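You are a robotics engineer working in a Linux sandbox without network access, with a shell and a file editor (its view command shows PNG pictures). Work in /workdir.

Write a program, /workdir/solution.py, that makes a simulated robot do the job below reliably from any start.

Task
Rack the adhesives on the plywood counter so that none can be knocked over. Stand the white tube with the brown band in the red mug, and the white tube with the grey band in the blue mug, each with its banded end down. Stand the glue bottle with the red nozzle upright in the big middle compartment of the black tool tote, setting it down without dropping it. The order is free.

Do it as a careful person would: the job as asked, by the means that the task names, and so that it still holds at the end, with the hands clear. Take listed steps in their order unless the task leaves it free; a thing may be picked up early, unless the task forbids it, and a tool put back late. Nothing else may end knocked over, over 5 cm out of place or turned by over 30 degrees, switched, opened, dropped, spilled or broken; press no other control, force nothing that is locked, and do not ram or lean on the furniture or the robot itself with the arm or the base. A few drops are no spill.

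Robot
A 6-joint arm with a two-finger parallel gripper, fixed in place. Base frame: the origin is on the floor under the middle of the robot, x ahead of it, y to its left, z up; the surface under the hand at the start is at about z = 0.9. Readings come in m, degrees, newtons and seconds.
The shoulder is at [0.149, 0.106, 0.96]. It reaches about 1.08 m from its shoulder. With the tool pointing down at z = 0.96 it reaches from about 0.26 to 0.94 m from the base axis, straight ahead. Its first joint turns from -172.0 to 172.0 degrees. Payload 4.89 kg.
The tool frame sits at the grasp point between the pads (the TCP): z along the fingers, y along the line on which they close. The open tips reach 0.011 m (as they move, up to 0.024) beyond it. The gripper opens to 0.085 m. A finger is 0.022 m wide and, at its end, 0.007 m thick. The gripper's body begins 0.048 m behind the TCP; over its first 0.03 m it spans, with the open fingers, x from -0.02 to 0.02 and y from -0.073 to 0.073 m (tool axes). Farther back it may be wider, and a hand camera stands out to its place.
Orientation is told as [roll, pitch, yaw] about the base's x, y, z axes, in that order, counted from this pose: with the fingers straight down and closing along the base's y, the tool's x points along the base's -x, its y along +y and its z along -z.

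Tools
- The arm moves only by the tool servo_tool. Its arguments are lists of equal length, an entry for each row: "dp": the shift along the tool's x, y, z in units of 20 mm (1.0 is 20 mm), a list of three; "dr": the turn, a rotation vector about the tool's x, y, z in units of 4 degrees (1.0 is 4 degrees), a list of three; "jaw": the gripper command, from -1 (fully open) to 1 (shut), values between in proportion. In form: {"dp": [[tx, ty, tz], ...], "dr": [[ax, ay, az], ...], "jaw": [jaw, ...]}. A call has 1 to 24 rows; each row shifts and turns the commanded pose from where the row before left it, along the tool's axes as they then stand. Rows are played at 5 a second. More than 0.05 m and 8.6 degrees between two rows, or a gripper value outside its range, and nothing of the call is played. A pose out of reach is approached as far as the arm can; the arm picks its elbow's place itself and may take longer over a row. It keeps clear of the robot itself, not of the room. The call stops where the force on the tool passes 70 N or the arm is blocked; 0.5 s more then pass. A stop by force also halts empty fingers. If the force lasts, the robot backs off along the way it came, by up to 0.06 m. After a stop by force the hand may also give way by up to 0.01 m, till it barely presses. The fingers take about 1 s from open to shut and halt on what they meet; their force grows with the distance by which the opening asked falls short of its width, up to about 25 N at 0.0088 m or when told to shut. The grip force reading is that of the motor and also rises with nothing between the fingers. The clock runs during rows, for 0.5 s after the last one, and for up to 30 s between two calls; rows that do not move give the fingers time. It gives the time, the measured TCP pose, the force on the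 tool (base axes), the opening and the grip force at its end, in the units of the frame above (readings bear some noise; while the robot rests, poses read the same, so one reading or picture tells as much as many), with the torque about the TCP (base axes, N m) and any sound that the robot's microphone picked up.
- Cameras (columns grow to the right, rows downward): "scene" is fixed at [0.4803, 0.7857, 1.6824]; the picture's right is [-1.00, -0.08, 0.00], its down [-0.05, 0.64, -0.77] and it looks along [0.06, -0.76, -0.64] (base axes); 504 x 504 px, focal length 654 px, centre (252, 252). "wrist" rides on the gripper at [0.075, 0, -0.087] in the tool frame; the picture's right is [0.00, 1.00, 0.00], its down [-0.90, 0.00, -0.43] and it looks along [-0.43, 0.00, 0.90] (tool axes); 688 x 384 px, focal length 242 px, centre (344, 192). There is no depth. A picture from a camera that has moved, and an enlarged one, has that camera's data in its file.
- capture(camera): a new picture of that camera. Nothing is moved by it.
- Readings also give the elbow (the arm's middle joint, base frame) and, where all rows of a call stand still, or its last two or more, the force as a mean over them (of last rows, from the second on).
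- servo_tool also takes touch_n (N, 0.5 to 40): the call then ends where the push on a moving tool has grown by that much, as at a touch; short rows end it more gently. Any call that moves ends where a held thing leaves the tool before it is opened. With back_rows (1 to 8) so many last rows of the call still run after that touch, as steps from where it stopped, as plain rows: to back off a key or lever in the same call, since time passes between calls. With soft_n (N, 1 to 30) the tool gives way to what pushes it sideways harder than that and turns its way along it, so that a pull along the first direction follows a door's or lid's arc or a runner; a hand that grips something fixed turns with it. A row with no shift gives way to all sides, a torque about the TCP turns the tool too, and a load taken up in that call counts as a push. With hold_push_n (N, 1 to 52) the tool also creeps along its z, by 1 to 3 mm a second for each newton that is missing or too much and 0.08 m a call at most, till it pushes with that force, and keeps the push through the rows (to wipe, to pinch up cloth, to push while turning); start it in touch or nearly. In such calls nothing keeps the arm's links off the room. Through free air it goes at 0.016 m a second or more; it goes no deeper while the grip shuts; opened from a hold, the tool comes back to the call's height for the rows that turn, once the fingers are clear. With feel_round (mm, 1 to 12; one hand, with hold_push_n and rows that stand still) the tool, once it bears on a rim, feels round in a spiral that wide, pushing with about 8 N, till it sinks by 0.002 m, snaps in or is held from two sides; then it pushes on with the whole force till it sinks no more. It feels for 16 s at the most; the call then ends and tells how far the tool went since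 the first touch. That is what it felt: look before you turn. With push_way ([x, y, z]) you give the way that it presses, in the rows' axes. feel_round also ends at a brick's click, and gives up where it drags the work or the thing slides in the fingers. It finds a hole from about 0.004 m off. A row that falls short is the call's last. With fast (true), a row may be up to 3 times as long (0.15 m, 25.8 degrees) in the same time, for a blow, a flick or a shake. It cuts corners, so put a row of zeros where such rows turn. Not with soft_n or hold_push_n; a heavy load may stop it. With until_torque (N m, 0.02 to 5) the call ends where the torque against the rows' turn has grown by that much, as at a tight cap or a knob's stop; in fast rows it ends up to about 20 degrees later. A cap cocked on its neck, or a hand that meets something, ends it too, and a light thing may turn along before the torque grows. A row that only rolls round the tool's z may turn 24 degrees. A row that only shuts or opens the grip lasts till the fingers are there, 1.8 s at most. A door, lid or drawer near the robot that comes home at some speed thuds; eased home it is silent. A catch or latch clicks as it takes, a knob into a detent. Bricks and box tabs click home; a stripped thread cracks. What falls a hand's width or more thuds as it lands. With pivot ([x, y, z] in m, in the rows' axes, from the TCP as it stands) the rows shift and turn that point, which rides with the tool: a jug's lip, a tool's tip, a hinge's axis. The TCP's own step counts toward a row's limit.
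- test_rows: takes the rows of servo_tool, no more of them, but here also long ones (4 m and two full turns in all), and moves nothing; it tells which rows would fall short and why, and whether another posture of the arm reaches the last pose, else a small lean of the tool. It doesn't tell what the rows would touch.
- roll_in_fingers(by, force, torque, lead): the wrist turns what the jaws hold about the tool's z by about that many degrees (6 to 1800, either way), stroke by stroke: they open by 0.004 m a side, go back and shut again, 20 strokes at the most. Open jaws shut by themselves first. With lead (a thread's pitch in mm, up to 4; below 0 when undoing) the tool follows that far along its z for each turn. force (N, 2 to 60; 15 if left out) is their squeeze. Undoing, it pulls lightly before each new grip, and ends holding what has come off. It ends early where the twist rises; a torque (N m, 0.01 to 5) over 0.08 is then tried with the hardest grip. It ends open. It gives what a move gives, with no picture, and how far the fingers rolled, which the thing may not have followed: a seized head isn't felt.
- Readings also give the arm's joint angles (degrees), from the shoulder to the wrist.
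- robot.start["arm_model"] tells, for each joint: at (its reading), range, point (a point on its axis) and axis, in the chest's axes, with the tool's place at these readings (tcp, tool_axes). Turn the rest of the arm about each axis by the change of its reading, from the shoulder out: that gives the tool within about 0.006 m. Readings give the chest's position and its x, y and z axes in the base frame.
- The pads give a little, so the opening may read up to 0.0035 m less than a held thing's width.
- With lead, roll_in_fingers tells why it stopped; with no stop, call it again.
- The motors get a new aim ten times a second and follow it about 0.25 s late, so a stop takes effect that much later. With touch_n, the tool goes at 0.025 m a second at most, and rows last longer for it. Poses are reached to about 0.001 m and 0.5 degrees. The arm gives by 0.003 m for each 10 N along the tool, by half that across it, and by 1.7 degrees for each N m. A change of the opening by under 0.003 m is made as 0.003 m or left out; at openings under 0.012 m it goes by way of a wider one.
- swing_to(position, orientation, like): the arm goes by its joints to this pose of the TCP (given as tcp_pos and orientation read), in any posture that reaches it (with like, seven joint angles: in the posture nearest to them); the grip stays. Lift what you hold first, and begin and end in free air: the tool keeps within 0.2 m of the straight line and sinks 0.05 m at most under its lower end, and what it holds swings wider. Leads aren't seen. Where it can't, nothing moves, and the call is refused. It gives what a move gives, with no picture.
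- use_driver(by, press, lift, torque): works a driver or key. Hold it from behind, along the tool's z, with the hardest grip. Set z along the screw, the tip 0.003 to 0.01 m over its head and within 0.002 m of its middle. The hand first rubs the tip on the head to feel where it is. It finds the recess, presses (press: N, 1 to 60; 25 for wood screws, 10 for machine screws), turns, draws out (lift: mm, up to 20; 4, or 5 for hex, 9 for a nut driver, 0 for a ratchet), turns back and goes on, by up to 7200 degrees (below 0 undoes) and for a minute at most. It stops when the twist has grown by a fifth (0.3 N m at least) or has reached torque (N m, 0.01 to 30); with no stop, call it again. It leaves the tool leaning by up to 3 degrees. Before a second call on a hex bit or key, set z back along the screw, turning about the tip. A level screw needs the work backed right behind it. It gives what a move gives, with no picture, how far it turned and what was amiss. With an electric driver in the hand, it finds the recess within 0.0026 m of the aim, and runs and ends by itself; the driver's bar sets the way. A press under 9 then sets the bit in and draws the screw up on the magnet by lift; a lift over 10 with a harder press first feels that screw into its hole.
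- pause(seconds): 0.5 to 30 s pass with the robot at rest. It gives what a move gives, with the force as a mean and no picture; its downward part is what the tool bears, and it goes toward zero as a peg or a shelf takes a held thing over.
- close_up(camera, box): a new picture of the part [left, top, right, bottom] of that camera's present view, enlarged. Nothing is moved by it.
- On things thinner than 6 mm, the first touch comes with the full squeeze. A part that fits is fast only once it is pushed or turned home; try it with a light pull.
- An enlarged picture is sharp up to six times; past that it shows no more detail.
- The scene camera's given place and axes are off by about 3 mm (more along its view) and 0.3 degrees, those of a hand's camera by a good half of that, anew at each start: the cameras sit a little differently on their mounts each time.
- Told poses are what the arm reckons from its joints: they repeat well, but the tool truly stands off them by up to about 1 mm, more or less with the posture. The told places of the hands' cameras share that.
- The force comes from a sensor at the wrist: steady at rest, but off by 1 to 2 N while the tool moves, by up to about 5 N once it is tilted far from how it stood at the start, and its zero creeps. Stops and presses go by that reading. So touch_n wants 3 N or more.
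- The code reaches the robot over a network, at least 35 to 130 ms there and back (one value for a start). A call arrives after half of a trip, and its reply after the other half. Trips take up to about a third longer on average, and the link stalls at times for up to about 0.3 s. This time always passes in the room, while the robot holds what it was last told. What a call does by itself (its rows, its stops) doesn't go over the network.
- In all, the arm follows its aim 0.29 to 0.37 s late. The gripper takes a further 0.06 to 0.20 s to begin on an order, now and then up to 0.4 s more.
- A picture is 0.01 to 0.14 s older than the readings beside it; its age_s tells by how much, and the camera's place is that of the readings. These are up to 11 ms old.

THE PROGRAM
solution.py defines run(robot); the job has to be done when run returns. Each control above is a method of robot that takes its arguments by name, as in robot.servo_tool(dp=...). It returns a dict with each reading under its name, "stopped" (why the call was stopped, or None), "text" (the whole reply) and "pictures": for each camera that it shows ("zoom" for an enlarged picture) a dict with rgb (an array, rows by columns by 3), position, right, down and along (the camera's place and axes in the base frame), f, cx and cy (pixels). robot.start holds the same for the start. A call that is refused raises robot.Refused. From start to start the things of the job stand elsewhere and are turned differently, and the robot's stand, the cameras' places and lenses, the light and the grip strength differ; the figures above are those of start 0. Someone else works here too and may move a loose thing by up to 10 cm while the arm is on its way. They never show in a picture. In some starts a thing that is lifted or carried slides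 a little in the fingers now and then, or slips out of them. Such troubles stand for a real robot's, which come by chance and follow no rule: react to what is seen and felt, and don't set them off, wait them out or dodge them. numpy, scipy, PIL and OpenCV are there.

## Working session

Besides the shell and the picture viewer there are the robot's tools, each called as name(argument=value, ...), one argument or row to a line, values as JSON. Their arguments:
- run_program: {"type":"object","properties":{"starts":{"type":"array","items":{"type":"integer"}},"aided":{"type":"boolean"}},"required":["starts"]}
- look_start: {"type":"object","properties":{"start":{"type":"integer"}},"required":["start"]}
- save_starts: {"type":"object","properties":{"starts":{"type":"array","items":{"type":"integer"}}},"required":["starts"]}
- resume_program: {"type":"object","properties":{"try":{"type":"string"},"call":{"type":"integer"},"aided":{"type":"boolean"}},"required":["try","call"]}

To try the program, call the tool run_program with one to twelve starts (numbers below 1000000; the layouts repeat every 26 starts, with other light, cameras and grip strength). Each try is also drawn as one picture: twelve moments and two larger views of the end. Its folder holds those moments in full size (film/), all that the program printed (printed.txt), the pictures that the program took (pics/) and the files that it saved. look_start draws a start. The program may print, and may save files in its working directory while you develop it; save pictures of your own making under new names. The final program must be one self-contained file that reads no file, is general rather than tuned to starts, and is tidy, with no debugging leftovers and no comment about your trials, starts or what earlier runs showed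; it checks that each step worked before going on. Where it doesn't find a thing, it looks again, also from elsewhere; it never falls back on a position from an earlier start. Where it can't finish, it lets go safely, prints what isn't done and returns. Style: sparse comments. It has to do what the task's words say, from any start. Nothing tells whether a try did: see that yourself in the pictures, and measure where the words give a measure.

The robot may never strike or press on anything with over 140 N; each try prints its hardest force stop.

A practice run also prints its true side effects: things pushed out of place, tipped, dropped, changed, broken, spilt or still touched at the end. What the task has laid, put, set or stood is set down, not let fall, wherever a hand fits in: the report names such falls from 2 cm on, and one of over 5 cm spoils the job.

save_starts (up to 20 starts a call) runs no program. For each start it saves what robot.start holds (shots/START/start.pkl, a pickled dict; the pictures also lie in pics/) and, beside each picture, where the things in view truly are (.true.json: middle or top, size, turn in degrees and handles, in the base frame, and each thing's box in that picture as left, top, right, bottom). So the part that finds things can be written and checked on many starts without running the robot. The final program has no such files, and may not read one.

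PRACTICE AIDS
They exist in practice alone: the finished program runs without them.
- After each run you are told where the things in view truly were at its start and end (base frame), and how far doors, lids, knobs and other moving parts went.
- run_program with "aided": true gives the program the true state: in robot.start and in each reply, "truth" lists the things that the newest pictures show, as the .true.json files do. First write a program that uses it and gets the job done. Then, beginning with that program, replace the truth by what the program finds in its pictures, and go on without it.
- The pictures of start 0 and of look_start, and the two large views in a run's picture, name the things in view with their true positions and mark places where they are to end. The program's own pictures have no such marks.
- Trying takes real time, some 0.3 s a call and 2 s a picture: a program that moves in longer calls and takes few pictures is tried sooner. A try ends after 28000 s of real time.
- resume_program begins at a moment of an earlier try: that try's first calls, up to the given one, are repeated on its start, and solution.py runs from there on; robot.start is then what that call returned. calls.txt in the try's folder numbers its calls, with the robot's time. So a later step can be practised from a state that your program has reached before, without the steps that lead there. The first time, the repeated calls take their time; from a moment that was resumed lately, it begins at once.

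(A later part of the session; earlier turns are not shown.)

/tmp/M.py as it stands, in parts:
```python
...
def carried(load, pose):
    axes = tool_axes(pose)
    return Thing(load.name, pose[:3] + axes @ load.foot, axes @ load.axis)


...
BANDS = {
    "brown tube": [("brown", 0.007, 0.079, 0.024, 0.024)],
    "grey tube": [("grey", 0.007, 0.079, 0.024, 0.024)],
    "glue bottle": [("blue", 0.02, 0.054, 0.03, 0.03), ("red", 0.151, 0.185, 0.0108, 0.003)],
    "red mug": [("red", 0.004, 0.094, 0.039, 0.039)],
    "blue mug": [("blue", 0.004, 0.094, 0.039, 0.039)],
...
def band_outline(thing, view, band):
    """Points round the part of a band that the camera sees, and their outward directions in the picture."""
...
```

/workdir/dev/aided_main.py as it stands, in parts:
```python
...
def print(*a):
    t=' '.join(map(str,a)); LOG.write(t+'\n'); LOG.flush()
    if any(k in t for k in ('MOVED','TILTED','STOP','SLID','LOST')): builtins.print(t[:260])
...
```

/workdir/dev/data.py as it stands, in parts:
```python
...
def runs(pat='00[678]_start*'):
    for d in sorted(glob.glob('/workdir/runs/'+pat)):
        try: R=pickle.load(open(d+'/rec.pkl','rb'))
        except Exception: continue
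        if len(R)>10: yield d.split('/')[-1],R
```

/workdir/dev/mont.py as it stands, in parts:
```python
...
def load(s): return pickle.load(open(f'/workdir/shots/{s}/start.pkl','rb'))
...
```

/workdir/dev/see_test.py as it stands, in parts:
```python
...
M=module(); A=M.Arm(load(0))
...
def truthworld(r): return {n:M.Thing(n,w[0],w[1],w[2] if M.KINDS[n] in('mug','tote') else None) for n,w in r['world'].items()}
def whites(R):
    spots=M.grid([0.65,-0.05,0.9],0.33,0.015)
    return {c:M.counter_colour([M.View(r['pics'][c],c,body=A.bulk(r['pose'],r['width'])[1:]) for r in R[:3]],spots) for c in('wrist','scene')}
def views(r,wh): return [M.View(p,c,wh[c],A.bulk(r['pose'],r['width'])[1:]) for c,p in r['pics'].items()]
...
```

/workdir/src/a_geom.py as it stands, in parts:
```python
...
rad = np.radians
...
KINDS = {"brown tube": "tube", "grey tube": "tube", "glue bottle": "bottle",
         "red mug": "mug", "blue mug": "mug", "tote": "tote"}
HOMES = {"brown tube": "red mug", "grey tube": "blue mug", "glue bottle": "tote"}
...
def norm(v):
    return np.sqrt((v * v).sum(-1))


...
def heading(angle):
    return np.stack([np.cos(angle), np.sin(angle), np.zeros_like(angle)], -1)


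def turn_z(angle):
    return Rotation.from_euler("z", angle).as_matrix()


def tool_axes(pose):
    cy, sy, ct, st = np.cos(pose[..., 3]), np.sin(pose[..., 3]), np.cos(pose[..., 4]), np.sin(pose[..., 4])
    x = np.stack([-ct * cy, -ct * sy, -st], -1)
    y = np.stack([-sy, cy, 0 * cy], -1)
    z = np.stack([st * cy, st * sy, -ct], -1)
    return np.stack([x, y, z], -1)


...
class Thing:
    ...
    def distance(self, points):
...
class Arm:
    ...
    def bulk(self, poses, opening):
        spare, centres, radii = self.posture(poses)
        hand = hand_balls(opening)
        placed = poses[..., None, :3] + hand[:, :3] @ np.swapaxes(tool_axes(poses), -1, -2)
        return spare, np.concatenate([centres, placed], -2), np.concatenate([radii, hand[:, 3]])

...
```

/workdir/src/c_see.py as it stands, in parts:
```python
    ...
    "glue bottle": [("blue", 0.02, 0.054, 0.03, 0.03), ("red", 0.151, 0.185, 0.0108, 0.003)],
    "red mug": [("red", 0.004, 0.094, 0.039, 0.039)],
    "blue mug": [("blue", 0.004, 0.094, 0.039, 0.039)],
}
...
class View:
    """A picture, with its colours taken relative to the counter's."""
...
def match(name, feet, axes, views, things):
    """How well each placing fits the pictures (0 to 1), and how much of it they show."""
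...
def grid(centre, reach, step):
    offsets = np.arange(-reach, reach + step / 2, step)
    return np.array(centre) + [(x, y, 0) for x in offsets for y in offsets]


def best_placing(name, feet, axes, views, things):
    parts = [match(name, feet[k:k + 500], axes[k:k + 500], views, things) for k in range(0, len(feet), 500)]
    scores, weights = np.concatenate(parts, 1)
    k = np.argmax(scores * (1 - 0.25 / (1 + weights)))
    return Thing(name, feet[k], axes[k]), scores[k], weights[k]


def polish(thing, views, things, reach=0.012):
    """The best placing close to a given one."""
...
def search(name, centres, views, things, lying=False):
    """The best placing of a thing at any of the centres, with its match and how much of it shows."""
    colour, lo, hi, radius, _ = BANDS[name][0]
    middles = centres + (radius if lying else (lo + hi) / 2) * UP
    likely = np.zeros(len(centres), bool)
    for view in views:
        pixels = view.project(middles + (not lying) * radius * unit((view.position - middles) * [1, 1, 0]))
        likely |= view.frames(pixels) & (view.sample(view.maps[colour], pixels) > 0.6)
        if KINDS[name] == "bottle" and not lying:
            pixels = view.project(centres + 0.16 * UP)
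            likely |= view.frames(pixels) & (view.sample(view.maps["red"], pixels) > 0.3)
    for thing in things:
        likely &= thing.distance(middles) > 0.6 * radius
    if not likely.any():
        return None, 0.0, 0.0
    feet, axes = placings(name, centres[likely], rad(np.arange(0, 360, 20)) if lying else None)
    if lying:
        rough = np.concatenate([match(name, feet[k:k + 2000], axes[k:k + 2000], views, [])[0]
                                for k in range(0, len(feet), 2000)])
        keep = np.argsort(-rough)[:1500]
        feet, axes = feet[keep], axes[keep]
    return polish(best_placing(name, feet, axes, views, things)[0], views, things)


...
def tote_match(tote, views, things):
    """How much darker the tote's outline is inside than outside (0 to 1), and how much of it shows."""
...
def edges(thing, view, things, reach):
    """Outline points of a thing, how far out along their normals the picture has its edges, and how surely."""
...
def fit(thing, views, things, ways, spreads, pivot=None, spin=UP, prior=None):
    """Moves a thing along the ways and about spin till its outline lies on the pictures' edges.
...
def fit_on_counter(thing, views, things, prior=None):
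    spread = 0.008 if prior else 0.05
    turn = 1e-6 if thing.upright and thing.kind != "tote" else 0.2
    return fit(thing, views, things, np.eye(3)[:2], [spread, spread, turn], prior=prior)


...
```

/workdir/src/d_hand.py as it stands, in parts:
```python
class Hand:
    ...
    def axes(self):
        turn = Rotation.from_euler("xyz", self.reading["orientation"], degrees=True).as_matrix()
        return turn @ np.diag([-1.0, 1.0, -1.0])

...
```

```bash
cd /workdir && cat dev/aided_main.py dev/data.py dev/see_test.py
```

```text
import pickle, builtins
LOG=open('log.txt','w')
def print(*a):
    t=' '.join(map(str,a)); LOG.write(t+'\n'); LOG.flush()
    if any(k in t for k in ('MOVED','TILTED','STOP','SLID','LOST')): builtins.print(t[:260])
def from_truth(T, W):
    for t in T:
        n={'panel bond cartridge':'brown tube','silicone cartridge':'grey tube','glue bottle':'glue bottle'}.get(t['name'])
        if n:
            W[n]=Thing(n,np.array(t['centre'][:2]+[t['foot_top_z'][0]]))
            if t['tilt']>3: print('   TILTED',t)
        a=np.radians(t.get('yaw',0))
        if t['name']=='tool tote':
            c=np.array(t['centre']) if 'centre' in t else np.array(t['top'])+0.02*heading(a)
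            W['tote']=Thing('tote',np.array([c[0],c[1],0.9]),yaw=a)
    mugs=[t for t in T if t['name']=='mug']
    for i,t in enumerate(mugs):
        a=np.radians(t['yaw']); c=np.array(t['centre'])-0.0188*heading(a); c[2]=0.9
        n=('red mug','blue mug')[i] if len(mugs)==2 else min(('red mug','blue mug'),key=lambda n:norm(W[n].foot-c))
        W[n]=Thing(n,c,yaw=a)

def run(robot):
    np.set_printoptions(precision=4,suppress=True,linewidth=150)
    H=Hand(robot); A=Arm(robot.start); P=Planner(A); W={}; REC=[]
    from_truth(robot.start['truth'],W)
    def look(tag,cams=('wrist','scene'),load=None):
        old=dict(W); T=[]; pics={}
        for c in cams:
            r=robot.capture(camera=c); pics[c]=r['pictures'][c]; from_truth(r['truth'],W); T+=r['truth']
        for n in W:
            if n in old and (load is None or n!=load.name) and norm(W[n].foot-old[n].foot)>0.003: print('   MOVED',n,old[n].foot,W[n].foot,'at',tag,r.get('clock'))
        REC.append(dict(tag=tag,pics=pics,pose=H.pose,width=H.width,truth=T,world={n:(t.foot,t.axis,t.yaw) for n,t in W.items()},load=None if load is None else (load.name,load.foot,load.axis)))
        pickle.dump(REC,open('rec.pkl','wb'))
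    def say(tag):
        r=H.reading; print(tag,'t',r['clock'],H.pose[:3],np.degrees(H.pose[3:]).round(1),'w',r['grip_width'],'g',r['grasp_force'],'F',r['wrist_force'],'T',r['ft_torque'],r['stopped'] or '',[l for l in r['text'].split('\n') if 'sound' in l or 'heard' in l])
    def go(goal,load=None):
        way=P.route(H.pose,goal,[t for t in W.values() if load is None or t.name!=load.name],H.width,load)
        for p in way:
            why=H.glide(p)
            if why: say('STOP'); print(H.reading['text']); return why
        H.settle(goal)
    p=H.pose; p[2]=1.38; H.glide(p)
    for b,r,z,t in ((25,0.42,1.42,10),(-5,0.45,1.42,22),(-35,0.42,1.42,10)):
        H.glide(np.r_[A.base[:2]+r*heading(rad(b))[:2],z,rad(b),rad(t)]); look('survey')
    for y in (0.35,0.25,0.45):
        if 'tote' not in W: H.glide(np.r_[0.55,y,1.38,0,rad(10)]); look('survey')
    todo=list(HOMES)
    while todo:
        n=P.order(todo,W)[0][0]; todo.remove(n); print('==',n)
        for k in range(4):
            c,ld,take,direct=P.move_for(n,W); was=W[n].foot
            go(backed(take.pose,BACK_OFF)); look('pre '+n)
            if norm(W[n].foot-was)<0.003: break
        print('lean',np.degrees(lean_of(ld)),direct,take.gap)
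        H.glide(take.pose,0.02); H.settle(take.pose); say('at'); look('at '+n,('wrist',))
        H.grip(0); say('shut')
        H.glide(take.clear,0.01); say('lifted'); H.rest(); say('rest'); look('lifted '+n,load=ld)
        print('  SLID' if norm(W[n].foot-carried(ld,H.pose).foot)>0.0035 else '  held err',n,W[n].foot-carried(ld,H.pose).foot)
        why=None
        for k in range(4):
            leg=P.to_home(ld,W); was=W[HOMES[n]].foot
            why=go(leg.clear,ld); say('above'); look('above '+n,load=ld)
            print('  SLID' if norm(W[n].foot-carried(ld,H.pose).foot)>0.0035 else '  held err',n,W[n].foot-carried(ld,H.pose).foot)
            if why or norm(W[HOMES[n]].foot-was)<0.003: break
        if why or H.width<0.03:
            print('LOST',n); H.rest(3); look('lost '+n); H.grip(OPEN); continue
        why=H.feel(shifted(leg.pose,0.015*UP),0.005,4); say('low')
        if not why: why=H.feel(shifted(leg.pose,-0.01*UP),0.002,4); say('touch')
        print('  dz',H.pose-leg.pose)
        H.grip(OPEN if KINDS[n]=='tube' else TOTE_OPENING); say('open')
        H.glide(backed(H.pose,BACK_OFF),0.02); say('back'); look('after '+n,load=ld); H.grip(OPEN)
        print('  end',W[n].foot-W[HOMES[n]].foot)
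    go(np.r_[0.45,0,1.4,0,0.2]); look('end')
import sys,glob,pickle,types,numpy as np,cv2
sys.path[:0]=['/workdir/dev']
from g import proj
def module(parts=('a_geom','b_plan','c_see')):
    src=''.join(open(f'/workdir/src/{p}.py').read() for p in parts)
    M=types.ModuleType('M'); sys.modules['M']=M; open('/tmp/M.py','w').write(src); exec(compile(src,'/tmp/M.py','exec'),M.__dict__); return M
def runs(pat='00[678]_start*'):
    for d in sorted(glob.glob('/workdir/runs/'+pat)):
        try: R=pickle.load(open(d+'/rec.pkl','rb'))
        except Exception: continue
        if len(R)>10: yield d.split('/')[-1],R
from data import *
import time
from mont import load
M=module(); A=M.Arm(load(0))
np.set_printoptions(precision=1,suppress=True,linewidth=170)
def truthworld(r): return {n:M.Thing(n,w[0],w[1],w[2] if M.KINDS[n] in('mug','tote') else None) for n,w in r['world'].items()}
def whites(R):
    spots=M.grid([0.65,-0.05,0.9],0.33,0.015)
    return {c:M.counter_colour([M.View(r['pics'][c],c,body=A.bulk(r['pose'],r['width'])[1:]) for r in R[:3]],spots) for c in('wrist','scene')}
def views(r,wh): return [M.View(p,c,wh[c],A.bulk(r['pose'],r['width'])[1:]) for c,p in r['pics'].items()]
AREA=M.grid([0.55,-0.15,0.9],0.75,0.01); rr=M.norm(AREA[:,:2]-[0.06,0]); AREA=AREA[(rr>0.22)&(rr<1.2)&(AREA[:,0]>0)]
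if __name__=='__main__':
  for name,R in runs():
    t0=time.time(); wh=whites(R); V=[views(r,wh)[0] for r in R[:3]]+[views(R[1],wh)[1]]
    T=truthworld([r for r in R if r['tag'].startswith('pre')][0]); W={}
    t=M.search_tote(AREA[(np.round(AREA[:,0]*100)%3==0)&(np.round(AREA[:,1]*100)%3==0)],V); t2=M.fit_on_counter(t,V,[]); W['tote']=t2
    out='%s tote %s %.1f -> %s %.1f m%.2f|'%(name[4:],(t.foot-T['tote'].foot)[:2]*1000,np.degrees(t.yaw-T['tote'].yaw),(t2.foot-T['tote'].foot)[:2]*1000,np.degrees(t2.yaw-T['tote'].yaw),M.tote_match(t2,V,[])[0])
    for n in ('red mug','blue mug','glue bottle','brown tube','grey tube'):
        o=list(W.values()); t,s,w=M.search(n,AREA,V,o); t=M.fit_on_counter(t,V,o); W[n]=t
        _,s2,w2=M.search(n,AREA[M.norm(AREA-T[n].foot)>0.06],V,o)
        out+=' %s %.2f/%.2f'%((t.foot-T[n].foot)[:2]*1000,s,s2)
        if 'mug' in n: out+=' h%d'%np.degrees(M.wrap(M.handle_yaw(t,V,o)-T[n].yaw))
    print(out,'%.0fs'%(time.time()-t0))
```

View /workdir/start0/pics/000_scene.png

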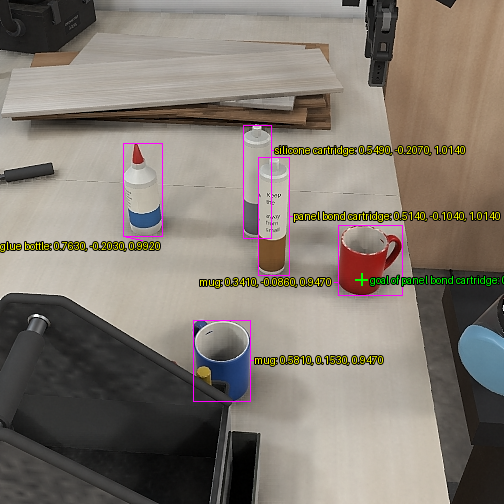

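View /workdir/start0/pics/000_wrist.png

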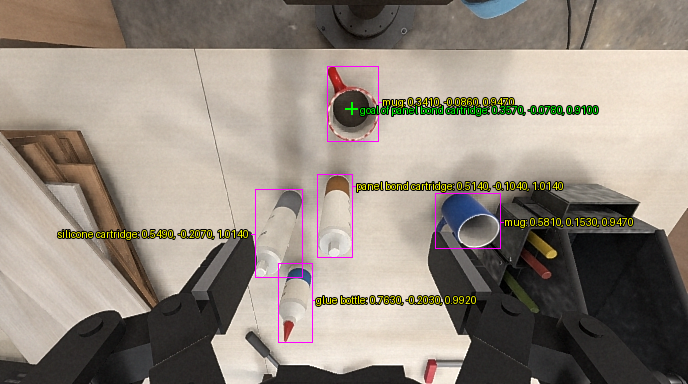

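```bash
cd /workdir && ls runs/008_start10 runs/008_start10/* | head -80; cat runs/008_start10/log.txt | cut -c1-200; cat dev/g.py dev/mont.py
```

```text
runs/008_start10/calls.txt
runs/008_start10/film.png
runs/008_start10/log.txt
runs/008_start10/printed.txt
runs/008_start10/rec.pkl
runs/008_start10/solution.py

runs/008_start10:
calls.txt
film
film.png
log.txt
pics
printed.txt
rec.pkl
solution.py

runs/008_start10/film:
00_0s.png
01_9s.png
02_22s.png
03_31s.png
04_45s.png
05_58s.png
06_74s.png
07_89s.png
08_98s.png
09_106s.png
10_120s.png
11_129s.png

runs/008_start10/pics:
000_scene.json
000_scene.png
000_wrist.json
000_wrist.png
004_wrist.json
004_wrist.png
005_scene.json
005_scene.png
007_wrist.json
007_wrist.png
008_scene.json
008_scene.png
010_wrist.json
010_wrist.png
011_scene.json
011_scene.png
015_wrist.json
015_wrist.png
016_scene.json
016_scene.png
019_wrist.json
019_wrist.png
024_wrist.json
024_wrist.png
025_scene.json
025_scene.png
030_wrist.json
030_wrist.png
031_scene.json
031_scene.png
037_wrist.json
037_wrist.png
038_scene.json
038_scene.png
043_wrist.json
043_wrist.png
044_scene.json
044_scene.png
046_wrist.json
046_wrist.png
051_wrist.json
051_wrist.png
052_scene.json
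052_scene.png
058_wrist.json
058_wrist.png
059_scene.json
059_scene.png
== grey tube
lean 0.0 True 0.1060516836987927
at t 25.7 [ 0.7692 -0.1042  1.0847] [-8.   0.1] w 0.0851 g 0.0 F [-0.1, -0.1, 0.2] T [0.02, -0.02, 0.0]  []
shut t 27.8 [ 0.7692 -0.1043  1.0848] [-8.   0.1] w 0.0473 g 26.7 F [0.1, -0.2, 0.1] T [-0.01, -0.06, 0.01]  []
lifted t 29.7 [ 0.7611 -0.1025  1.1099] [-8.5 -0. ] w 0.0473 g 26.4 F [0.5, -0.1, -3.9] T [0.01, 0.05, -0.01]  []
rest t 30.8 [ 0.7611 -0.1025  1.1098] [-8.5 -0. ] w 0.0473 g 26.7 F [0.4, 0.0, -3.9] T [0.0, 0.04, -0.01]  []
  held err grey tube [-0.0001  0.0005  0.0002]
above t 37.9 [0.7304 0.0819 1.2027] [ 7.  -0.1] w 0.0473 g 25.8 F [0.6, -0.1, -3.1] T [0.02, 0.06, -0.01]  []
  held err grey tube [-0.0001  0.0001  0.0003]
low t 42.7 [0.7303 0.0818 1.1061] [ 6.9 -0.1] w 0.0473 g 26.3 F [-0.7, -1.0, -3.2] T [0.13, -0.11, 0.0]  []
touch t 45.3 [0.7304 0.0818 1.092 ] [ 6.9 -0.2] w 0.0473 g 26.6 F [-0.3, -0.8, -2.8] T [0.03, -0.02, -0.02] stopped in row 10: the force on the tool changed by as much as was asked; the commanded pose
  dz [-0.0001 -0.0004  0.     -0.0018 -0.0035]
open t 46.8 [0.7304 0.0818 1.092 ] [ 6.9 -0.2] w 0.0851 g 0.0 F [0.0, -0.5, 0.0] T [0.07, 0.0, -0.01]  []
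back t 49.2 [0.7299 0.0817 1.212 ] [ 6.9 -0.1] w 0.0851 g 0.0 F [-0.2, -0.5, -0.5] T [0.08, -0.04, -0.01]  []
  end [-0.0005  0.0008  0.007 ]
== glue bottle
lean 37.0 True 0.07940273171027304
at t 60.1 [ 0.916  -0.1318  1.0047] [-8.7 36.8] w 0.0851 g 0.1 F [0.6, 2.2, 3.9] T [-0.21, 0.41, -0.18]  []
shut t 62.3 [ 0.9157 -0.1317  1.005 ] [-8.8 36.9] w 0.0577 g 25.0 F [0.7, 2.6, 7.4] T [-0.11, 0.64, -0.17]  []
lifted t 64.2 [ 0.9089 -0.1292  1.0292] [-8.8 36.8] w 0.0577 g 25.7 F [0.6, 2.2, -0.5] T [-0.2, 0.36, -0.2]  []
rest t 65.2 [ 0.9089 -0.1292  1.0289] [-8.8 36.8] w 0.0577 g 26.0 F [0.7, 2.2, -0.4] T [-0.2, 0.38, -0.2]  []
  held err glue bottle [ 0.0007  0.0004 -0.0005]
above t 77.7 [0.7027 0.4295 1.1575] [-0.3 36.9] w 0.0577 g 25.5 F [0.6, 2.3, 0.6] T [-0.26, 0.46, -0.19]  []
  held err glue bottle [ 0.0007  0.0005 -0.0011]
low t 84.6 [0.7037 0.429  1.0277] [ 0.2 36.8] w 0.0577 g 25.6 F [0.4, 1.8, 0.9] T [-0.22, 0.48, -0.14]  []
touch t 87.2 [0.7029 0.4296 1.0131] [ 0.2 37.2] w 0.0577 g 25.6 F [0.5, 1.9, 1.6] T [-0.21, 0.45, -0.15] stopped in row 11: the force on the tool changed by as much as was asked; the commanded pose no
  dz [-0.0003  0.0006  0.0007  0.0028  0.0035]
open t 88.5 [0.7028 0.4296 1.0131] [ 0.2 37.2] w 0.0739 g 0.1 F [0.8, 2.1, 4.3] T [-0.26, 0.47, -0.17]  []
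back t 91.2 [0.6302 0.4289 1.1087] [ 0.1 37.2] w 0.0739 g 0.2 F [0.3, 2.1, 4.4] T [-0.24, 0.41, -0.19]  []
  end [-0.07   0.     0.008]
== brown tube
lean 0.0 True 0.11419299445928242
at t 100.7 [0.4044 0.0453 1.0854] [ 7.7 -0.1] w 0.0851 g 0.0 F [0.1, -0.3, 0.8] T [0.06, -0.01, 0.0]  []
shut t 103.0 [0.4043 0.0456 1.0849] [ 7.7 -0.1] w 0.0479 g 26.6 F [0.3, -0.1, 0.3] T [0.05, 0.04, 0.0]  []
lifted t 104.9 [0.3959 0.0455 1.1104] [ 7.7 -0.1] w 0.0479 g 26.6 F [0.0, -0.3, -3.6] T [0.05, 0.0, -0.02]  []
rest t 106.0 [0.3959 0.0455 1.1104] [ 7.7 -0.1] w 0.0479 g 27.1 F [0.0, -0.2, -4.1] T [0.05, 0.0, -0.01]  []
  held err brown tube [0.0004 0.0005 0.0006]
above t 113.1 [ 0.4908 -0.1334  1.2017] [-17.5  -0. ] w 0.0479 g 26.2 F [-0.1, -0.5, -3.4] T [0.07, -0.03, 0.01]  []
  held err brown tube [0.0002 0.0004 0.0003]
low t 117.8 [ 0.4919 -0.1333  1.1073] [-17.   -0.1] w 0.0479 g 26.3 F [0.1, -0.5, -3.9] T [0.06, -0.01, -0.01]  []
touch t 120.4 [ 0.491  -0.1332  1.0918] [-17.   -0.1] w 0.0479 g 26.2 F [-0.4, 0.3, -2.6] T [-0.02, -0.04, 0.0] stopped in row 10: the force on the tool changed by as much as was asked; the commanded 
  dz [ 0.0002  0.0003 -0.0002  0.0035 -0.0017]
open t 121.9 [ 0.491  -0.1332  1.0918] [-17.   -0.1] w 0.0851 g 0.1 F [-0.2, 0.2, 0.2] T [-0.03, -0.04, 0.0]  []
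back t 124.3 [ 0.4901 -0.1325  1.2113] [-17.    0.1] w 0.0851 g 0.0 F [1.0, -0.1, 0.3] T [0.03, 0.14, -0.01]  []
  end [0.0002 0.0005 0.007 ]
import pickle,cv2,numpy as np
def proj(p,X):
    d=np.asarray(X,float)-p['position']; z=d@p['along']
    return np.stack([p['cx']+p['f']*(d@p['right'])/z,p['cy']+p['f']*(d@p['down'])/z],-1)
def ray(p,u,v):
    d=p['along']+p['right']*(u-p['cx'])/p['f']+p['down']*(v-p['cy'])/p['f']; return d/np.linalg.norm(d)
def onplane(p,u,v,ax,val):
    d=ray(p,u,v); return p['position']+d*(val-p['position'][ax])/d[ax]
def tri(L):
    A=np.zeros((3,3));b=np.zeros(3)
    for p,u,v in L:
        d=ray(p,u,v);M=np.eye(3)-np.outer(d,d);A+=M;b+=M@p['position']
    X=np.linalg.solve(A,b); return X,[np.round(proj(p,X)-(u,v),1) for p,u,v in L]
def big(p,box,s,gamma=0.6,grid=20):
    l,t,r,b=box
    im=p['rgb'][t:b,l:r,::-1].astype(float)/255
    im=(cv2.resize(im,None,fx=s,fy=s,interpolation=cv2.INTER_CUBIC).clip(0,1)**gamma*255).astype(np.uint8)
    if grid:
      for x in range((l+grid-1)//grid*grid,r,grid):
        cv2.line(im,(int((x-l)*s),0),(int((x-l)*s),8),(0,255,255));cv2.putText(im,str(x),(int((x-l)*s),20),0,0.35,(0,255,255))
      for y in range((t+grid-1)//grid*grid,b,grid):
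        cv2.line(im,(0,int((y-t)*s)),(8,int((y-t)*s)),(0,255,255));cv2.putText(im,str(y),(10,int((y-t)*s)+4),0,0.35,(0,255,255))
    return im
import pickle,json,sys,numpy as np,cv2
def load(s): return pickle.load(open(f'/workdir/shots/{s}/start.pkl','rb'))
def truth(s):
    T={}
    out=[]
    for c in ('scene','wrist'):
        for t in json.load(open(f'/workdir/shots/{s}/pics/000_{c}.true.json'))['things']:
            if not any(o['name']==t['name'] and o.get('centre',o.get('top'))==t.get('centre',t.get('top')) for o in out): out.append(t)
    return out
if __name__=='__main__':
    for g in range(0,26,4):
        rows=[]
        for s in range(g,g+4):
            d=load(s)
            a=d['pictures']['scene']['rgb']; b=d['pictures']['wrist']['rgb']
            im=np.zeros((504,504+688,3),np.uint8); im[:,:504]=a; im[:384,504:]=b
            im=np.ascontiguousarray(im[...,::-1]); cv2.putText(im,str(s),(520,450),0,1.5,(0,255,255),2)
            rows.append(im)
        cv2.imwrite(f'/workdir/dev/m{g}.png',np.vstack([np.hstack(rows[:2]),np.hstack(rows[2:])]))
    for s in range(28):
        d=load(s); print(s,d['tcp_pos'],d['orientation'],d['chest position'],d['pictures']['scene']['position'],d['pictures']['scene']['along'],d['pictures']['scene']['f'],d['pictures']['wrist']['f'])
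        for t in truth(s): print('    ',t['name'][:9],t.get('centre',('top',t.get('top'))),t['size'],t['yaw'],t.get('tilt'),t.get('handles',''))
```

```bash
cd /workdir && python - <<'EOF'
import re
s=open('src/c_see.py').read()
s=s.replace("""    for thing in things:
        likely &= thing.distance(middles) > 0.6 * radius
""","""    for thing in things:
        if HOMES.get(thing.name) != name:
            likely &= thing.distance(middles) > 0.6 * radius
""")
s+='''

def picture_shift(view, things):
    """The shift in pixels that lays the outlines of known things on a picture's edges."""
    parts = [edges(t, view, [o for o in things if o is not t], 0.012)[1:] for t in things]
    normals, offsets, sure = (np.concatenate(column) for column in zip(*parts))
    shift = np.zeros(2)
    for scale in (4, 2, 1, 1):
        weights = sure / (1 + ((offsets - normals @ shift) / scale) ** 2)
        shift = np.linalg.solve(normals.T * weights @ normals + 2 * np.eye(2), normals.T * weights @ offsets)
    return shift
'''
open('src/c_see.py','w').write(s)
EOF
cat > dev/track_test.py <<'EOF'
from see_test import *
print(A.base)
rows=[]
for name,R in list(runs())[int(sys.argv[1])::2]:
    wh=whites(R); T=truthworld([r for r in R if r['tag'].startswith('pre')][0])
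    sh=np.zeros(2)
    for k in range(2):
        v=M.View(R[1]['pics']['scene'],'scene',wh['scene'],A.bulk(R[1]['pose'],R[1]['width'])[1:],sh)
        sh=sh+M.picture_shift(v,list(T.values()))
    done=set(); t0=time.time()
    for r in R[3:]:
        V=[M.View(p,c,wh[c],A.bulk(r['pose'],r['width'])[1:],sh*(c=='scene')) for c,p in r['pics'].items()]
        W=truthworld(r); step,_,target=r['tag'].partition(' ')
        if step=='after': done.add(target)
        held=target if step in('lifted','above') else None
        for n,t in W.items():
            if n in done or n==held: continue
            o=[x for x in W.values() if x is not t]
            if n=='tote':
                s,w=M.tote_match(t,V,o); s2=w2=0; ww=M.tote_match(t,V[:1],o)[1]
                f=M.fit_on_counter(t,V,o,t); e=np.r_[(f.foot-t.foot)[:2]*1000,np.degrees(f.yaw-t.yaw)]
            else:
                p,s,w=M.polish(t,V,o,0.006); ww=M.match(n,t.foot[None],t.axis[None],V[:1],o)[1][0]
                g=M.grid(t.foot,0.12,0.01); f2,s2,w2=M.search(n,g[M.norm(g-t.foot)>0.045],V,o)
                f=M.fit_on_counter(p,V,o,p); e=np.r_[(f.foot-t.foot)[:2]*1000,0]
            rel=(step in('pre','at') and n==target) or (step=='above' and n==M.HOMES[target])
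            rows.append((name,r['tag'],n,rel,s,w,ww,s2,w2,e,np.degrees(r['pose'][4])))
    print(name,sh,'%.0fs'%(time.time()-t0),flush=True)
pickle.dump(rows,open('/tmp/track%s.pkl'%sys.argv[1],'wb'))
EOF
cd dev && export OMP_NUM_THREADS=1 OPENBLAS_NUM_THREADS=1; (python track_test.py 0 & sleep 2; python track_test.py 1; wait)
```

```text
[0.1 0.  1. ]
006_start0 [-2.  -2.2] 4s
007_start3 [0.4 0.8] 3s
[0.1 0.  1. ]
007_start1 [ 1.5 -1.7] 6s
007_start5 [-1.2 -3.5] 5s
007_start4 [1.2 0.7] 5s
007_start7 [0.2 0.5] 5s
007_start6 [ 0.9 -4.5] 6s
008_start10 [-4.4 -0.6] 4s
007_start8 [ 1.  -0.8] 4s
008_start12 [ 2.5 -2.3] 5s
008_start11 [ 1.  -2.3] 4s
008_start14 [0.3 1.1] 4s
008_start13 [-1.4 -2.8] 4s
008_start16 [-0.2 -2.6] 5s
008_start15 [-2.8  0.2] 5s
008_start18 [0.8 2.5] 4s
008_start17 [-2.  -2.8] 4s
008_start2 [-0.1 -2.6] 4s
008_start19 [ 1.  -0.9] 4s
008_start9 [2.7 3.4] 6s
```

```bash
cd /workdir/dev && cat > track_rep.py <<'EOF'
import pickle,numpy as np
np.set_printoptions(precision=2,suppress=True,linewidth=170)
R=pickle.load(open('/tmp/track0.pkl','rb'))+pickle.load(open('/tmp/track1.pkl','rb'))
q=lambda a:np.percentile(a,[0,5,50,95,100]) if len(a) else ''
for step in('pre','at','above'):
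  for n in sorted({r[2] for r in R}):
    S=[r for r in R if r[3] and r[2]==n and r[1].startswith(step)]
    if S: print(step,n,len(S),'\n  s',q([r[4] for r in S]),'w',q([r[5] for r in S]),'ww',q([r[6] for r in S]),'\n  false',q([r[7] for r in S]),'err',q([np.hypot(*r[9][:2]) for r in S]),'yaw',q([abs(r[9][2]) for r in S]) if n=='tote' else '')
print('others')
for n in sorted({r[2] for r in R}):
  for lo,hi in((0,.3),(.3,.7),(.7,3)):
    S=[r for r in R if not r[3] and r[2]==n and lo<=r[5]<hi]
    if S: print(n,lo,len(S),'s',q([r[4] for r in S]),'false',q([r[7] for r in S])[2:],'f-s',q([r[7]-r[4] for r in S])[3:],'err',q([np.hypot(*r[9][:2]) for r in S])[2:])
EOF
python track_rep.py
```

```text
pre brown tube 20 
  s [0.65 0.75 0.8  0.86 0.94] w [1.73 1.73 1.78 1.83 2.  ] ww [0.74 0.75 0.77 0.8  1.  ] 
  false [0.   0.   0.22 0.55 0.57] err [0.51 0.91 2.14 3.14 3.62] yaw 
pre glue bottle 20 
  s [0.88 0.89 0.96 0.97 0.97] w [2.08 2.08 3.08 3.08 3.08] ww [1.54 1.54 1.54 1.54 1.54] 
  false [0.06 0.07 0.12 0.19 0.21] err [0.7  0.72 1.7  3.13 3.48] yaw 
pre grey tube 20 
  s [0.61 0.7  0.83 0.95 0.95] w [0.92 1.31 1.91 2.   2.  ] ww [0.68 0.74 1.   1.   1.  ] 
  false [0.   0.05 0.23 0.31 0.31] err [0.69 0.75 1.79 3.87 3.94] yaw 
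at brown tube 20 
  s [0.7  0.77 0.85 0.9  0.91] w [1. 1. 1. 1. 1.] ww [1. 1. 1. 1. 1.] 
  false [0.   0.   0.   0.01 0.22] err [0.2  0.66 1.96 3.01 3.03] yaw 
at glue bottle 20 
  s [0.57 0.76 0.88 0.91 0.91] w [1. 1. 1. 1. 1.] ww [1. 1. 1. 1. 1.] 
  false [0.   0.   0.09 0.28 0.57] err [0.24 0.44 1.84 3.24 3.29] yaw 
at grey tube 20 
  s [0.62 0.64 0.79 0.91 0.91] w [0.8  0.99 1.   1.   1.  ] ww [0.69 0.98 1.   1.   1.  ] 
  false [0.   0.   0.   0.08 0.43] err [0.46 0.56 1.89 3.59 3.59] yaw 
above blue mug 20 
  s [0.54 0.57 0.76 0.85 0.92] w [0.13 1.08 1.78 2.   2.  ] ww [0.   0.13 1.   1.   1.  ] 
  false [0.2  0.23 0.36 0.57 0.58] err [0.58 1.2  2.56 5.96 6.3 ] yaw 
above red mug 20 
  s [0.55 0.59 0.69 0.77 0.79] w [1.35 1.4  1.72 1.77 1.77] ww [0.65 0.65 0.67 0.71 1.  ] 
  false [0.21 0.22 0.37 0.59 0.8 ] err [0.48 1.44 2.96 5.11 6.12] yaw 
above tote 20 
  s [0.45 0.47 0.65 0.78 0.79] w [1.19 1.52 1.97 2.59 2.65] ww [0.39 0.57 0.71 0.73 0.74] 
  false [0. 0. 0. 0. 0.] err [0.92 1.4  3.14 5.83 7.04] yaw [0.2  0.2  0.67 1.52 1.96]
others
blue mug 0 40 s [0.   0.   0.   0.73 0.73] false [0.   0.53 0.73] f-s [0.24 0.33] err [ 8.49  8.49 10.78]
blue mug 0.3 19 s [0.67 0.71 0.82 0.87 0.87] false [0.4  0.79 0.8 ] f-s [-0.05 -0.01] err [3.48 7.55 8.53]
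blue mug 0.7 242 s [0.55 0.79 0.91 0.95 0.95] false [0.44 0.67 0.83] f-s [-0.21  0.09] err [3.22 6.85 9.81]
brown tube 0 17 s [0.   0.   0.   0.64 0.67] false [0.   0.32 0.34] f-s [0.02 0.1 ] err [8.49 8.49 8.49]
brown tube 0.3 2 s [0.77 0.77 0.8  0.82 0.82] false [0.24 0.46 0.49] f-s [-0.31 -0.28] err [6.82 7.75 7.85]
brown tube 0.7 37 s [0.67 0.71 0.91 0.95 0.95] false [0.36 0.91 0.91] f-s [0. 0.] err [4.32 7.19 7.2 ]
glue bottle 0 14 s [0.   0.   0.   0.49 0.66] false [0.   0.42 0.65] f-s [0.42 0.65] err [8.49 8.49 8.49]
glue bottle 0.3 5 s [0.   0.09 0.83 0.84 0.84] false [0.01 0.39 0.44] f-s [-0.08  0.  ] err [2.89 8.08 8.49]
glue bottle 0.7 94 s [0.51 0.67 0.93 0.96 0.96] false [0.06 0.36 0.79] f-s [-0.49  0.11] err [2.64 5.75 8.35]
grey tube 0 20 s [0.   0.   0.   0.41 0.5 ] false [0.   0.4  0.67] f-s [0.33 0.5 ] err [8.49 8.49 8.66]
grey tube 0.3 11 s [0.72 0.73 0.8  0.86 0.86] false [0.49 0.61 0.66] f-s [-0.13 -0.1 ] err [5.42 8.17 8.27]
grey tube 0.7 85 s [0.43 0.7  0.91 0.95 0.95] false [0.3  0.57 0.68] f-s [-0.24 -0.06] err [3.03 5.76 7.92]
red mug 0 55 s [0.   0.   0.   0.59 0.73] false [0.   0.36 0.46] f-s [0.   0.02] err [8.49 8.49 8.49]
red mug 0.3 21 s [0.34 0.56 0.79 0.86 0.86] false [0.71 0.74 0.74] f-s [-0.05  0.03] err [6.24 8.35 8.35]
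red mug 0.7 225 s [0.56 0.69 0.88 0.92 0.95] false [0.44 0.7  0.77] f-s [-0.07  0.02] err [4.74 7.72 7.92]
tote 0 48 s [-0.08  0.    0.    0.04  0.23] false [0. 0. 0.] f-s [0.   0.08] err [0.   0.36 1.37]
tote 0.3 15 s [-0.13 -0.02  0.22  0.76  0.77] false [0. 0. 0.] f-s [0.02 0.13] err [1.31 2.54 3.13]
tote 0.7 223 s [0.41 0.53 0.68 0.88 0.93] false [0. 0. 0.] f-s [-0.53 -0.41] err [1.7 3.7 4.8]
```

```bash
cd /workdir/dev && cat > bias_test.py <<'EOF'
from see_test import *
import collections
np.set_printoptions(precision=1,suppress=True,linewidth=170)
E=collections.defaultdict(list)
for name,R in runs():
    wh=whites(R); SV=[views(r,wh)[0] for r in R[:3]]
    T=truthworld([r for r in R if r['tag'].startswith('pre')][0])
    for n,t in T.items():
        o=[x for x in T.values() if x is not t]
        if n!='tote' and M.match(n,t.foot[None],t.axis[None],SV,o)[1][0]<0.9: continue
        f=M.fit_on_counter(t,SV,o); a=t.yaw if n=='tote' else np.arctan2(t.foot[1],t.foot[0]-0.1)
        E['survey',n].append(np.r_[((f.foot-t.foot)@M.turn_z(a))[:2]*1000,np.degrees(f.yaw-t.yaw) if n=='tote' else 0])
    for r in R[3:]:
        step,_,target=r['tag'].partition(' ')
        if step not in('pre','at','above','after'): continue
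        W=truthworld(r); n=target if step in('pre','at') else M.HOMES[target]; t=W[n]; o=[x for x in W.values() if x is not t]
        V=views(r,wh)[:1]
        if n!='tote' and M.match(n,t.foot[None],t.axis[None],V,o)[1][0]<0.4: continue
        f=M.fit_on_counter(t,V,o); a=t.yaw if n=='tote' else r['pose'][3]
        E[step,n].append(np.r_[((f.foot-t.foot)@M.turn_z(a))[:2]*1000,np.degrees(f.yaw-t.yaw) if n=='tote' else 0])
for k,v in sorted(E.items()):
    v=np.array(v); print(k,len(v),'mean',v.mean(0),'sd',v.std(0),'max',abs(v).max(0))
EOF
python bias_test.py
```

```text
('above', 'blue mug') 18 mean [ 2.  -0.4  0. ] sd [2.  1.8 0. ] max [5.2 4.1 0. ]
('above', 'red mug') 20 mean [ 2.8 -0.1  0. ] sd [1.7 1.8 0. ] max [6.4 4.  0. ]
('above', 'tote') 20 mean [ 4.4 -0.4 -1.1] sd [3.  1.6 0.6] max [11.4  3.5  2.9]
('after', 'blue mug') 20 mean [3.7 0.1 0. ] sd [1.9 1.8 0. ] max [6.4 5.  0. ]
('after', 'red mug') 20 mean [3.  0.1 0. ] sd [1.6 1.8 0. ] max [6.4 4.1 0. ]
('after', 'tote') 20 mean [ 2.9  1.2 -0.7] sd [2.  1.7 0.6] max [6.2 5.  1.6]
('at', 'brown tube') 20 mean [0.5 0.  0. ] sd [1.2 1.5 0. ] max [2.1 3.  0. ]
('at', 'glue bottle') 20 mean [ 0.4 -0.1  0. ] sd [1.4 1.4 0. ] max [2.7 2.9 0. ]
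('at', 'grey tube') 20 mean [0.9 0.1 0. ] sd [1.2 1.5 0. ] max [3.3 3.1 0. ]
('pre', 'brown tube') 20 mean [ 0.2 -0.   0. ] sd [1.3 1.7 0. ] max [2.2 3.7 0. ]
('pre', 'glue bottle') 20 mean [ 0.3 -0.1  0. ] sd [1.5 1.5 0. ] max [2.9 3.1 0. ]
('pre', 'grey tube') 20 mean [ 0.7 -0.1  0. ] sd [1.3 1.7 0. ] max [3.7 3.5 0. ]
('survey', 'blue mug') 20 mean [ 1.9 -0.5  0. ] sd [2.5 2.7 0. ] max [6.4 5.6 0. ]
('survey', 'brown tube') 16 mean [ 0.9 -0.9  0. ] sd [1.6 2.4 0. ] max [3.1 5.7 0. ]
('survey', 'glue bottle') 20 mean [-0.3 -0.7  0. ] sd [2.1 2.4 0. ] max [4.1 5.9 0. ]
('survey', 'grey tube') 19 mean [ 1.1 -0.6  0. ] sd [1.9 2.1 0. ] max [4.6 4.5 0. ]
('survey', 'red mug') 10 mean [1.4 0.4 0. ] sd [2.5 2.8 0. ] max [6.6 5.4 0. ]
('survey', 'tote') 20 mean [ 0.8 -0.9  0.2] sd [2.6 2.3 0.4] max [4.9 4.4 0.8]
```

```bash
cd /workdir/dev && cat > side_test.py <<'EOF'
from see_test import *
import collections
np.set_printoptions(precision=1,suppress=True,linewidth=170)
E=collections.defaultdict(list)
for name,R in runs():
    wh=whites(R)
    for r in R[3:]:
        step,_,target=r['tag'].partition(' ')
        W=truthworld(r); v=views(r,wh)[0]
        for n,t in W.items():
            if n=='tote' or t.foot[2]>0.901: continue
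            o=[x for x in W.values() if x is not t]
            rel=v.position-t.foot; d=M.norm(rel); el=np.degrees(np.arctan2(rel[2]-0.05,M.norm(rel[:2])))
            if d>0.5: continue
            P,N=M.band_outline(t,v,M.BANDS[n][0])
            if not len(P): continue
            pts,nor,off,sure=M.edges(t,v,o,0.007)
            for p,a,s in zip(pts,off,sure):
                k=M.norm(P-p).argmin()
                if M.norm(P[k]-p)<1e-6 and s>0.8:
                    dep=(p-v.position)@v.axes[2]
                    E[n,('bottom','side','top','side')[k%4],int(el//20*20)].append(a*dep/v.f*1000)
for k,v in sorted(E.items()):
    if len(v)>60: print(k,len(v),'median %.1f'%np.median(v))
EOF
python side_test.py
```

```text
('blue mug', 'bottom', 20) 245 median -0.8
('blue mug', 'bottom', 40) 388 median -1.7
('blue mug', 'side', 20) 550 median -1.0
('blue mug', 'side', 40) 757 median -1.1
('blue mug', 'side', 60) 258 median -0.8
('blue mug', 'top', 20) 283 median 1.8
('blue mug', 'top', 40) 419 median 2.0
('blue mug', 'top', 60) 395 median 2.5
('brown tube', 'bottom', 60) 489 median -0.9
('brown tube', 'side', 20) 92 median 2.9
('brown tube', 'side', 60) 326 median 0.1
('brown tube', 'top', 60) 371 median 0.5
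('glue bottle', 'bottom', 20) 309 median -0.3
('glue bottle', 'bottom', 40) 384 median -0.4
('glue bottle', 'side', 20) 521 median -0.1
('glue bottle', 'side', 40) 448 median -0.0
('glue bottle', 'top', 20) 259 median 0.5
('glue bottle', 'top', 40) 300 median 0.0
('grey tube', 'bottom', 40) 195 median -1.5
('grey tube', 'bottom', 60) 338 median -1.1
('grey tube', 'side', 20) 97 median 0.4
('grey tube', 'side', 40) 283 median -0.1
('grey tube', 'side', 60) 223 median 0.0
('grey tube', 'top', 40) 153 median 1.0
('grey tube', 'top', 60) 316 median 0.7
('red mug', 'bottom', 20) 68 median 0.1
('red mug', 'bottom', 40) 190 median -1.2
('red mug', 'bottom', 60) 88 median -2.1
('red mug', 'side', 20) 92 median -0.7
('red mug', 'side', 40) 324 median -0.7
('red mug', 'side', 60) 416 median -0.2
('red mug', 'top', 40) 167 median 1.5
('red mug', 'top', 60) 465 median 2.8
```

```bash
cd /workdir && python - <<'EOF'
s=open('src/c_see.py').read()
s=s.replace('''("red", 0.004, 0.094, 0.039, 0.039)''','''("red", 0.005, 0.095, 0.0375, 0.0375)''').replace('''("blue", 0.004, 0.094, 0.039, 0.039)''','''("blue", 0.005, 0.095, 0.0375, 0.0375)''')
s+='''

def fit_in_hand(held, tcp, closing, views, things):
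    """Where a thing is that may have slid or swung between the pads, with its match and how much of it shows."""
    across = np.cross(closing, held.axis)
    feet, axes = [], []
    for swing, slide, aside in itertools.product(rad(np.arange(-30, 31, 2.5)), np.arange(-0.048, 0.02, 0.004),
                                                 (-0.005, 0, 0.005)):
        axis = np.cos(swing) * held.axis + np.sin(swing) * across
        rel = held.foot - tcp + slide * held.axis + aside * across
        feet.append(tcp + rel @ closing * closing + rel @ held.axis * axis + rel @ across * np.cross(closing, axis))
        axes.append(axis)
    stay = match(held.name, held.foot[None], held.axis[None], views, things)
    found, score, weight = best_placing(held.name, np.array(feet), np.array(axes), views, things)
    if score < stay[0][0] + 0.05:
        found, score, weight = held, stay[0][0], stay[1][0]
    ways = [np.cross(closing, found.axis), found.axis]
    return fit(found, views, things, ways, [0.002, 0.005, 0.04], pivot=tcp, spin=closing), score, weight
'''
open('src/c_see.py','w').write(s)
EOF
cat > dev/hand_test.py <<'EOF'
from see_test import *
import collections
from scipy.spatial.transform import Rotation
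np.set_printoptions(precision=1,suppress=True,linewidth=170)
E=collections.defaultdict(list); rng=np.random.default_rng(0)
for name,R in list(runs())[int(sys.argv[1])::2]:
    wh=whites(R); T=truthworld([r for r in R if r['tag'].startswith('pre')][0]); sh=np.zeros(2)
    for k in range(2):
        v=M.View(R[1]['pics']['scene'],'scene',wh['scene'],A.bulk(R[1]['pose'],R[1]['width'])[1:],sh)
        sh=sh+M.picture_shift(v,list(T.values()))
    for r in R[3:]:
        step,_,n=r['tag'].partition(' ')
        if step not in('lifted','above'): continue
        V=[M.View(p,c,wh[c],A.bulk(r['pose'],r['width'])[1:],sh*(c=='scene')) for c,p in r['pics'].items()]
        W=truthworld(r); t=W[n]; o=[x for x in W.values() if x is not t]
        ld=M.Thing(*r['load']); h=M.carried(ld,r['pose']); tcp=r['pose'][:3]; y=M.tool_axes(r['pose'])[:,1]
        for mode in('none','slide','both'):
          for vs in(2,1):
            slide=0 if mode=='none' else rng.uniform(0.004,0.025); sw=rng.uniform(-.2,.2) if mode=='both' else 0
            Rm=Rotation.from_rotvec(sw*y).as_matrix()
            g=M.Thing(n,tcp+Rm@(h.foot+slide*h.axis-tcp),Rm@h.axis); t0=time.time()
            f,s,w=M.fit_in_hand(g,tcp,y,V[:vs],o)
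            # error after standing it upright again
            d=(f.foot-t.foot)@M.turn_z(r['pose'][3])*1000; ang=np.degrees(np.arcsin(f.axis@M.heading(r['pose'][3])))
            E[M.KINDS[n],mode,vs].append(np.r_[d[0],d[2],ang,s*10,time.time()-t0])
for k,v in sorted(E.items()):
    v=np.array(v); print(k,len(v),'mean',v.mean(0),'sd',v.std(0),'max',abs(v).max(0),'min s %.1f'%v[:,3].min())
EOF
cd dev && export OMP_NUM_THREADS=1 OPENBLAS_NUM_THREADS=1; (python hand_test.py 0 >/tmp/a & sleep 2; python hand_test.py 1 >/tmp/b; wait); cat /tmp/a /tmp/b
```

```text
('bottle', 'both', 1) 20 mean [ 17.  -10.4 -11.3   8.9   0.9] sd [3.8 2.3 2.  0.6 0.7] max [28.  14.3 17.2  9.1  1.7] min s 6.6
('bottle', 'both', 2) 20 mean [ 2.6 -1.  -0.7  9.3  1.9] sd [2.5 2.4 1.1 0.4 1.4] max [8.8 6.5 2.7 9.6 3.9] min s 7.8
('bottle', 'none', 1) 20 mean [ 9.5 -5.  -6.5  8.9  0.9] sd [9.5 6.2 6.1 0.6 0.8] max [22.9 14.  14.7  9.1  2. ] min s 6.2
('bottle', 'none', 2) 20 mean [ 1.2  0.3 -0.6  9.1  2.1] sd [1.8 1.3 0.8 0.4 1.6] max [5.5 2.2 2.7 9.6 4.1] min s 7.9
('bottle', 'slide', 1) 20 mean [ 17.2 -10.2 -11.7   8.9   0.8] sd [4.3 1.9 2.1 0.6 0.7] max [28.5 13.7 17.3  9.1  1.7] min s 6.4
('bottle', 'slide', 2) 20 mean [ 2.6 -0.6 -1.1  9.3  1.9] sd [2.  2.2 1.1 0.5 1.4] max [7.9 6.3 2.8 9.6 3.6] min s 7.7
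('tube', 'both', 1) 40 mean [  5.9 -21.   -1.9   8.8   0.2] sd [ 3.7 12.9  1.1  0.4  0.2] max [12.8 40.5  3.8  9.1  1.1] min s 7.0
('tube', 'both', 2) 40 mean [ 0.6  2.  -0.9  9.   0.4] sd [2.  5.3 1.5 0.4 0.4] max [ 4.5 13.   2.9  9.5  1.8] min s 7.5
('tube', 'none', 1) 40 mean [  5.4 -19.   -1.3   8.8   0.2] sd [ 5.4 18.6  1.2  0.4  0.1] max [18.9 47.2  3.6  9.1  0.8] min s 7.2
('tube', 'none', 2) 40 mean [ 0.5  2.2 -0.8  8.9  0.4] sd [1.6 3.2 1.1 0.4 0.5] max [ 4.8 11.2  2.9  9.5  2.3] min s 7.8
('tube', 'slide', 1) 40 mean [  5.8 -20.4  -1.7   8.8   0.2] sd [ 3.8 13.6  1.1  0.4  0.2] max [12.3 38.1  3.8  9.1  1.1] min s 7.1
('tube', 'slide', 2) 40 mean [ 0.8  2.7 -1.2  9.   0.4] sd [1.8 5.1 1.2 0.4 0.5] max [ 3.9 11.7  2.5  9.5  2.4] min s 7.8
('bottle', 'both', 1) 20 mean [ 16.3 -10.6 -10.6   9.    0.9] sd [2.9 3.6 1.9 0.2 0.7] max [21.3 16.  13.3  9.1  1.8] min s 8.3
('bottle', 'both', 2) 20 mean [ 3.  -0.9 -1.6  9.1  2.1] sd [3.5 1.7 2.5 0.5 1.3] max [13.8  4.8 10.5  9.6  3.9] min s 8.0
('bottle', 'none', 1) 20 mean [13.8 -8.3 -8.8  9.   1. ] sd [7.5 5.8 4.6 0.3 0.8] max [21.3 16.9 13.2  9.1  1.9] min s 7.6
('bottle', 'none', 2) 20 mean [ 2.3 -0.4 -1.3  9.   2.2] sd [4.1 1.9 2.4 0.5 1.3] max [13.4  6.9 10.3  9.6  3.8] min s 7.9
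('bottle', 'slide', 1) 20 mean [ 16.5 -10.5 -10.9   9.    0.8] sd [2.7 3.6 1.4 0.2 0.6] max [21.1 17.1 13.2  9.1  1.6] min s 8.6
('bottle', 'slide', 2) 20 mean [ 3.5 -1.  -1.9  9.2  2.1] sd [3.7 2.1 2.3 0.4 1.3] max [13.4  7.4 10.3  9.6  3.8] min s 8.3
('tube', 'both', 1) 40 mean [  6.9 -18.3  -1.6   8.6   0.2] sd [ 5.9 12.1  1.8  0.5  0.1] max [28.1 38.4  9.   9.1  0.8] min s 7.3
('tube', 'both', 2) 40 mean [ 1.2 -1.6 -0.4  8.8  0.4] sd [2.5 6.3 1.7 0.4 0.4] max [ 6.6 28.2  3.4  9.4  1.9] min s 7.7
('tube', 'none', 1) 40 mean [  5.9 -19.2  -1.5   8.6   0.1] sd [ 4.8 16.2  1.2  0.5  0.1] max [19.1 46.7  3.8  9.1  0.6] min s 7.2
('tube', 'none', 2) 40 mean [ 0.9 -0.2 -0.4  8.7  0.4] sd [2.3 5.6 1.1 0.4 0.4] max [ 6.2 27.1  2.6  9.5  1.6] min s 7.6
('tube', 'slide', 1) 40 mean [  6.5 -18.8  -1.8   8.6   0.1] sd [ 4.7 12.2  1.5  0.5  0.1] max [29.  40.4  9.3  9.1  0.6] min s 7.3
('tube', 'slide', 2) 40 mean [ 1.9  0.  -1.2  8.8  0.4] sd [4.8 7.2 1.6 0.4 0.4] max [28.7 26.6  6.3  9.5  1.5] min s 7.6
```

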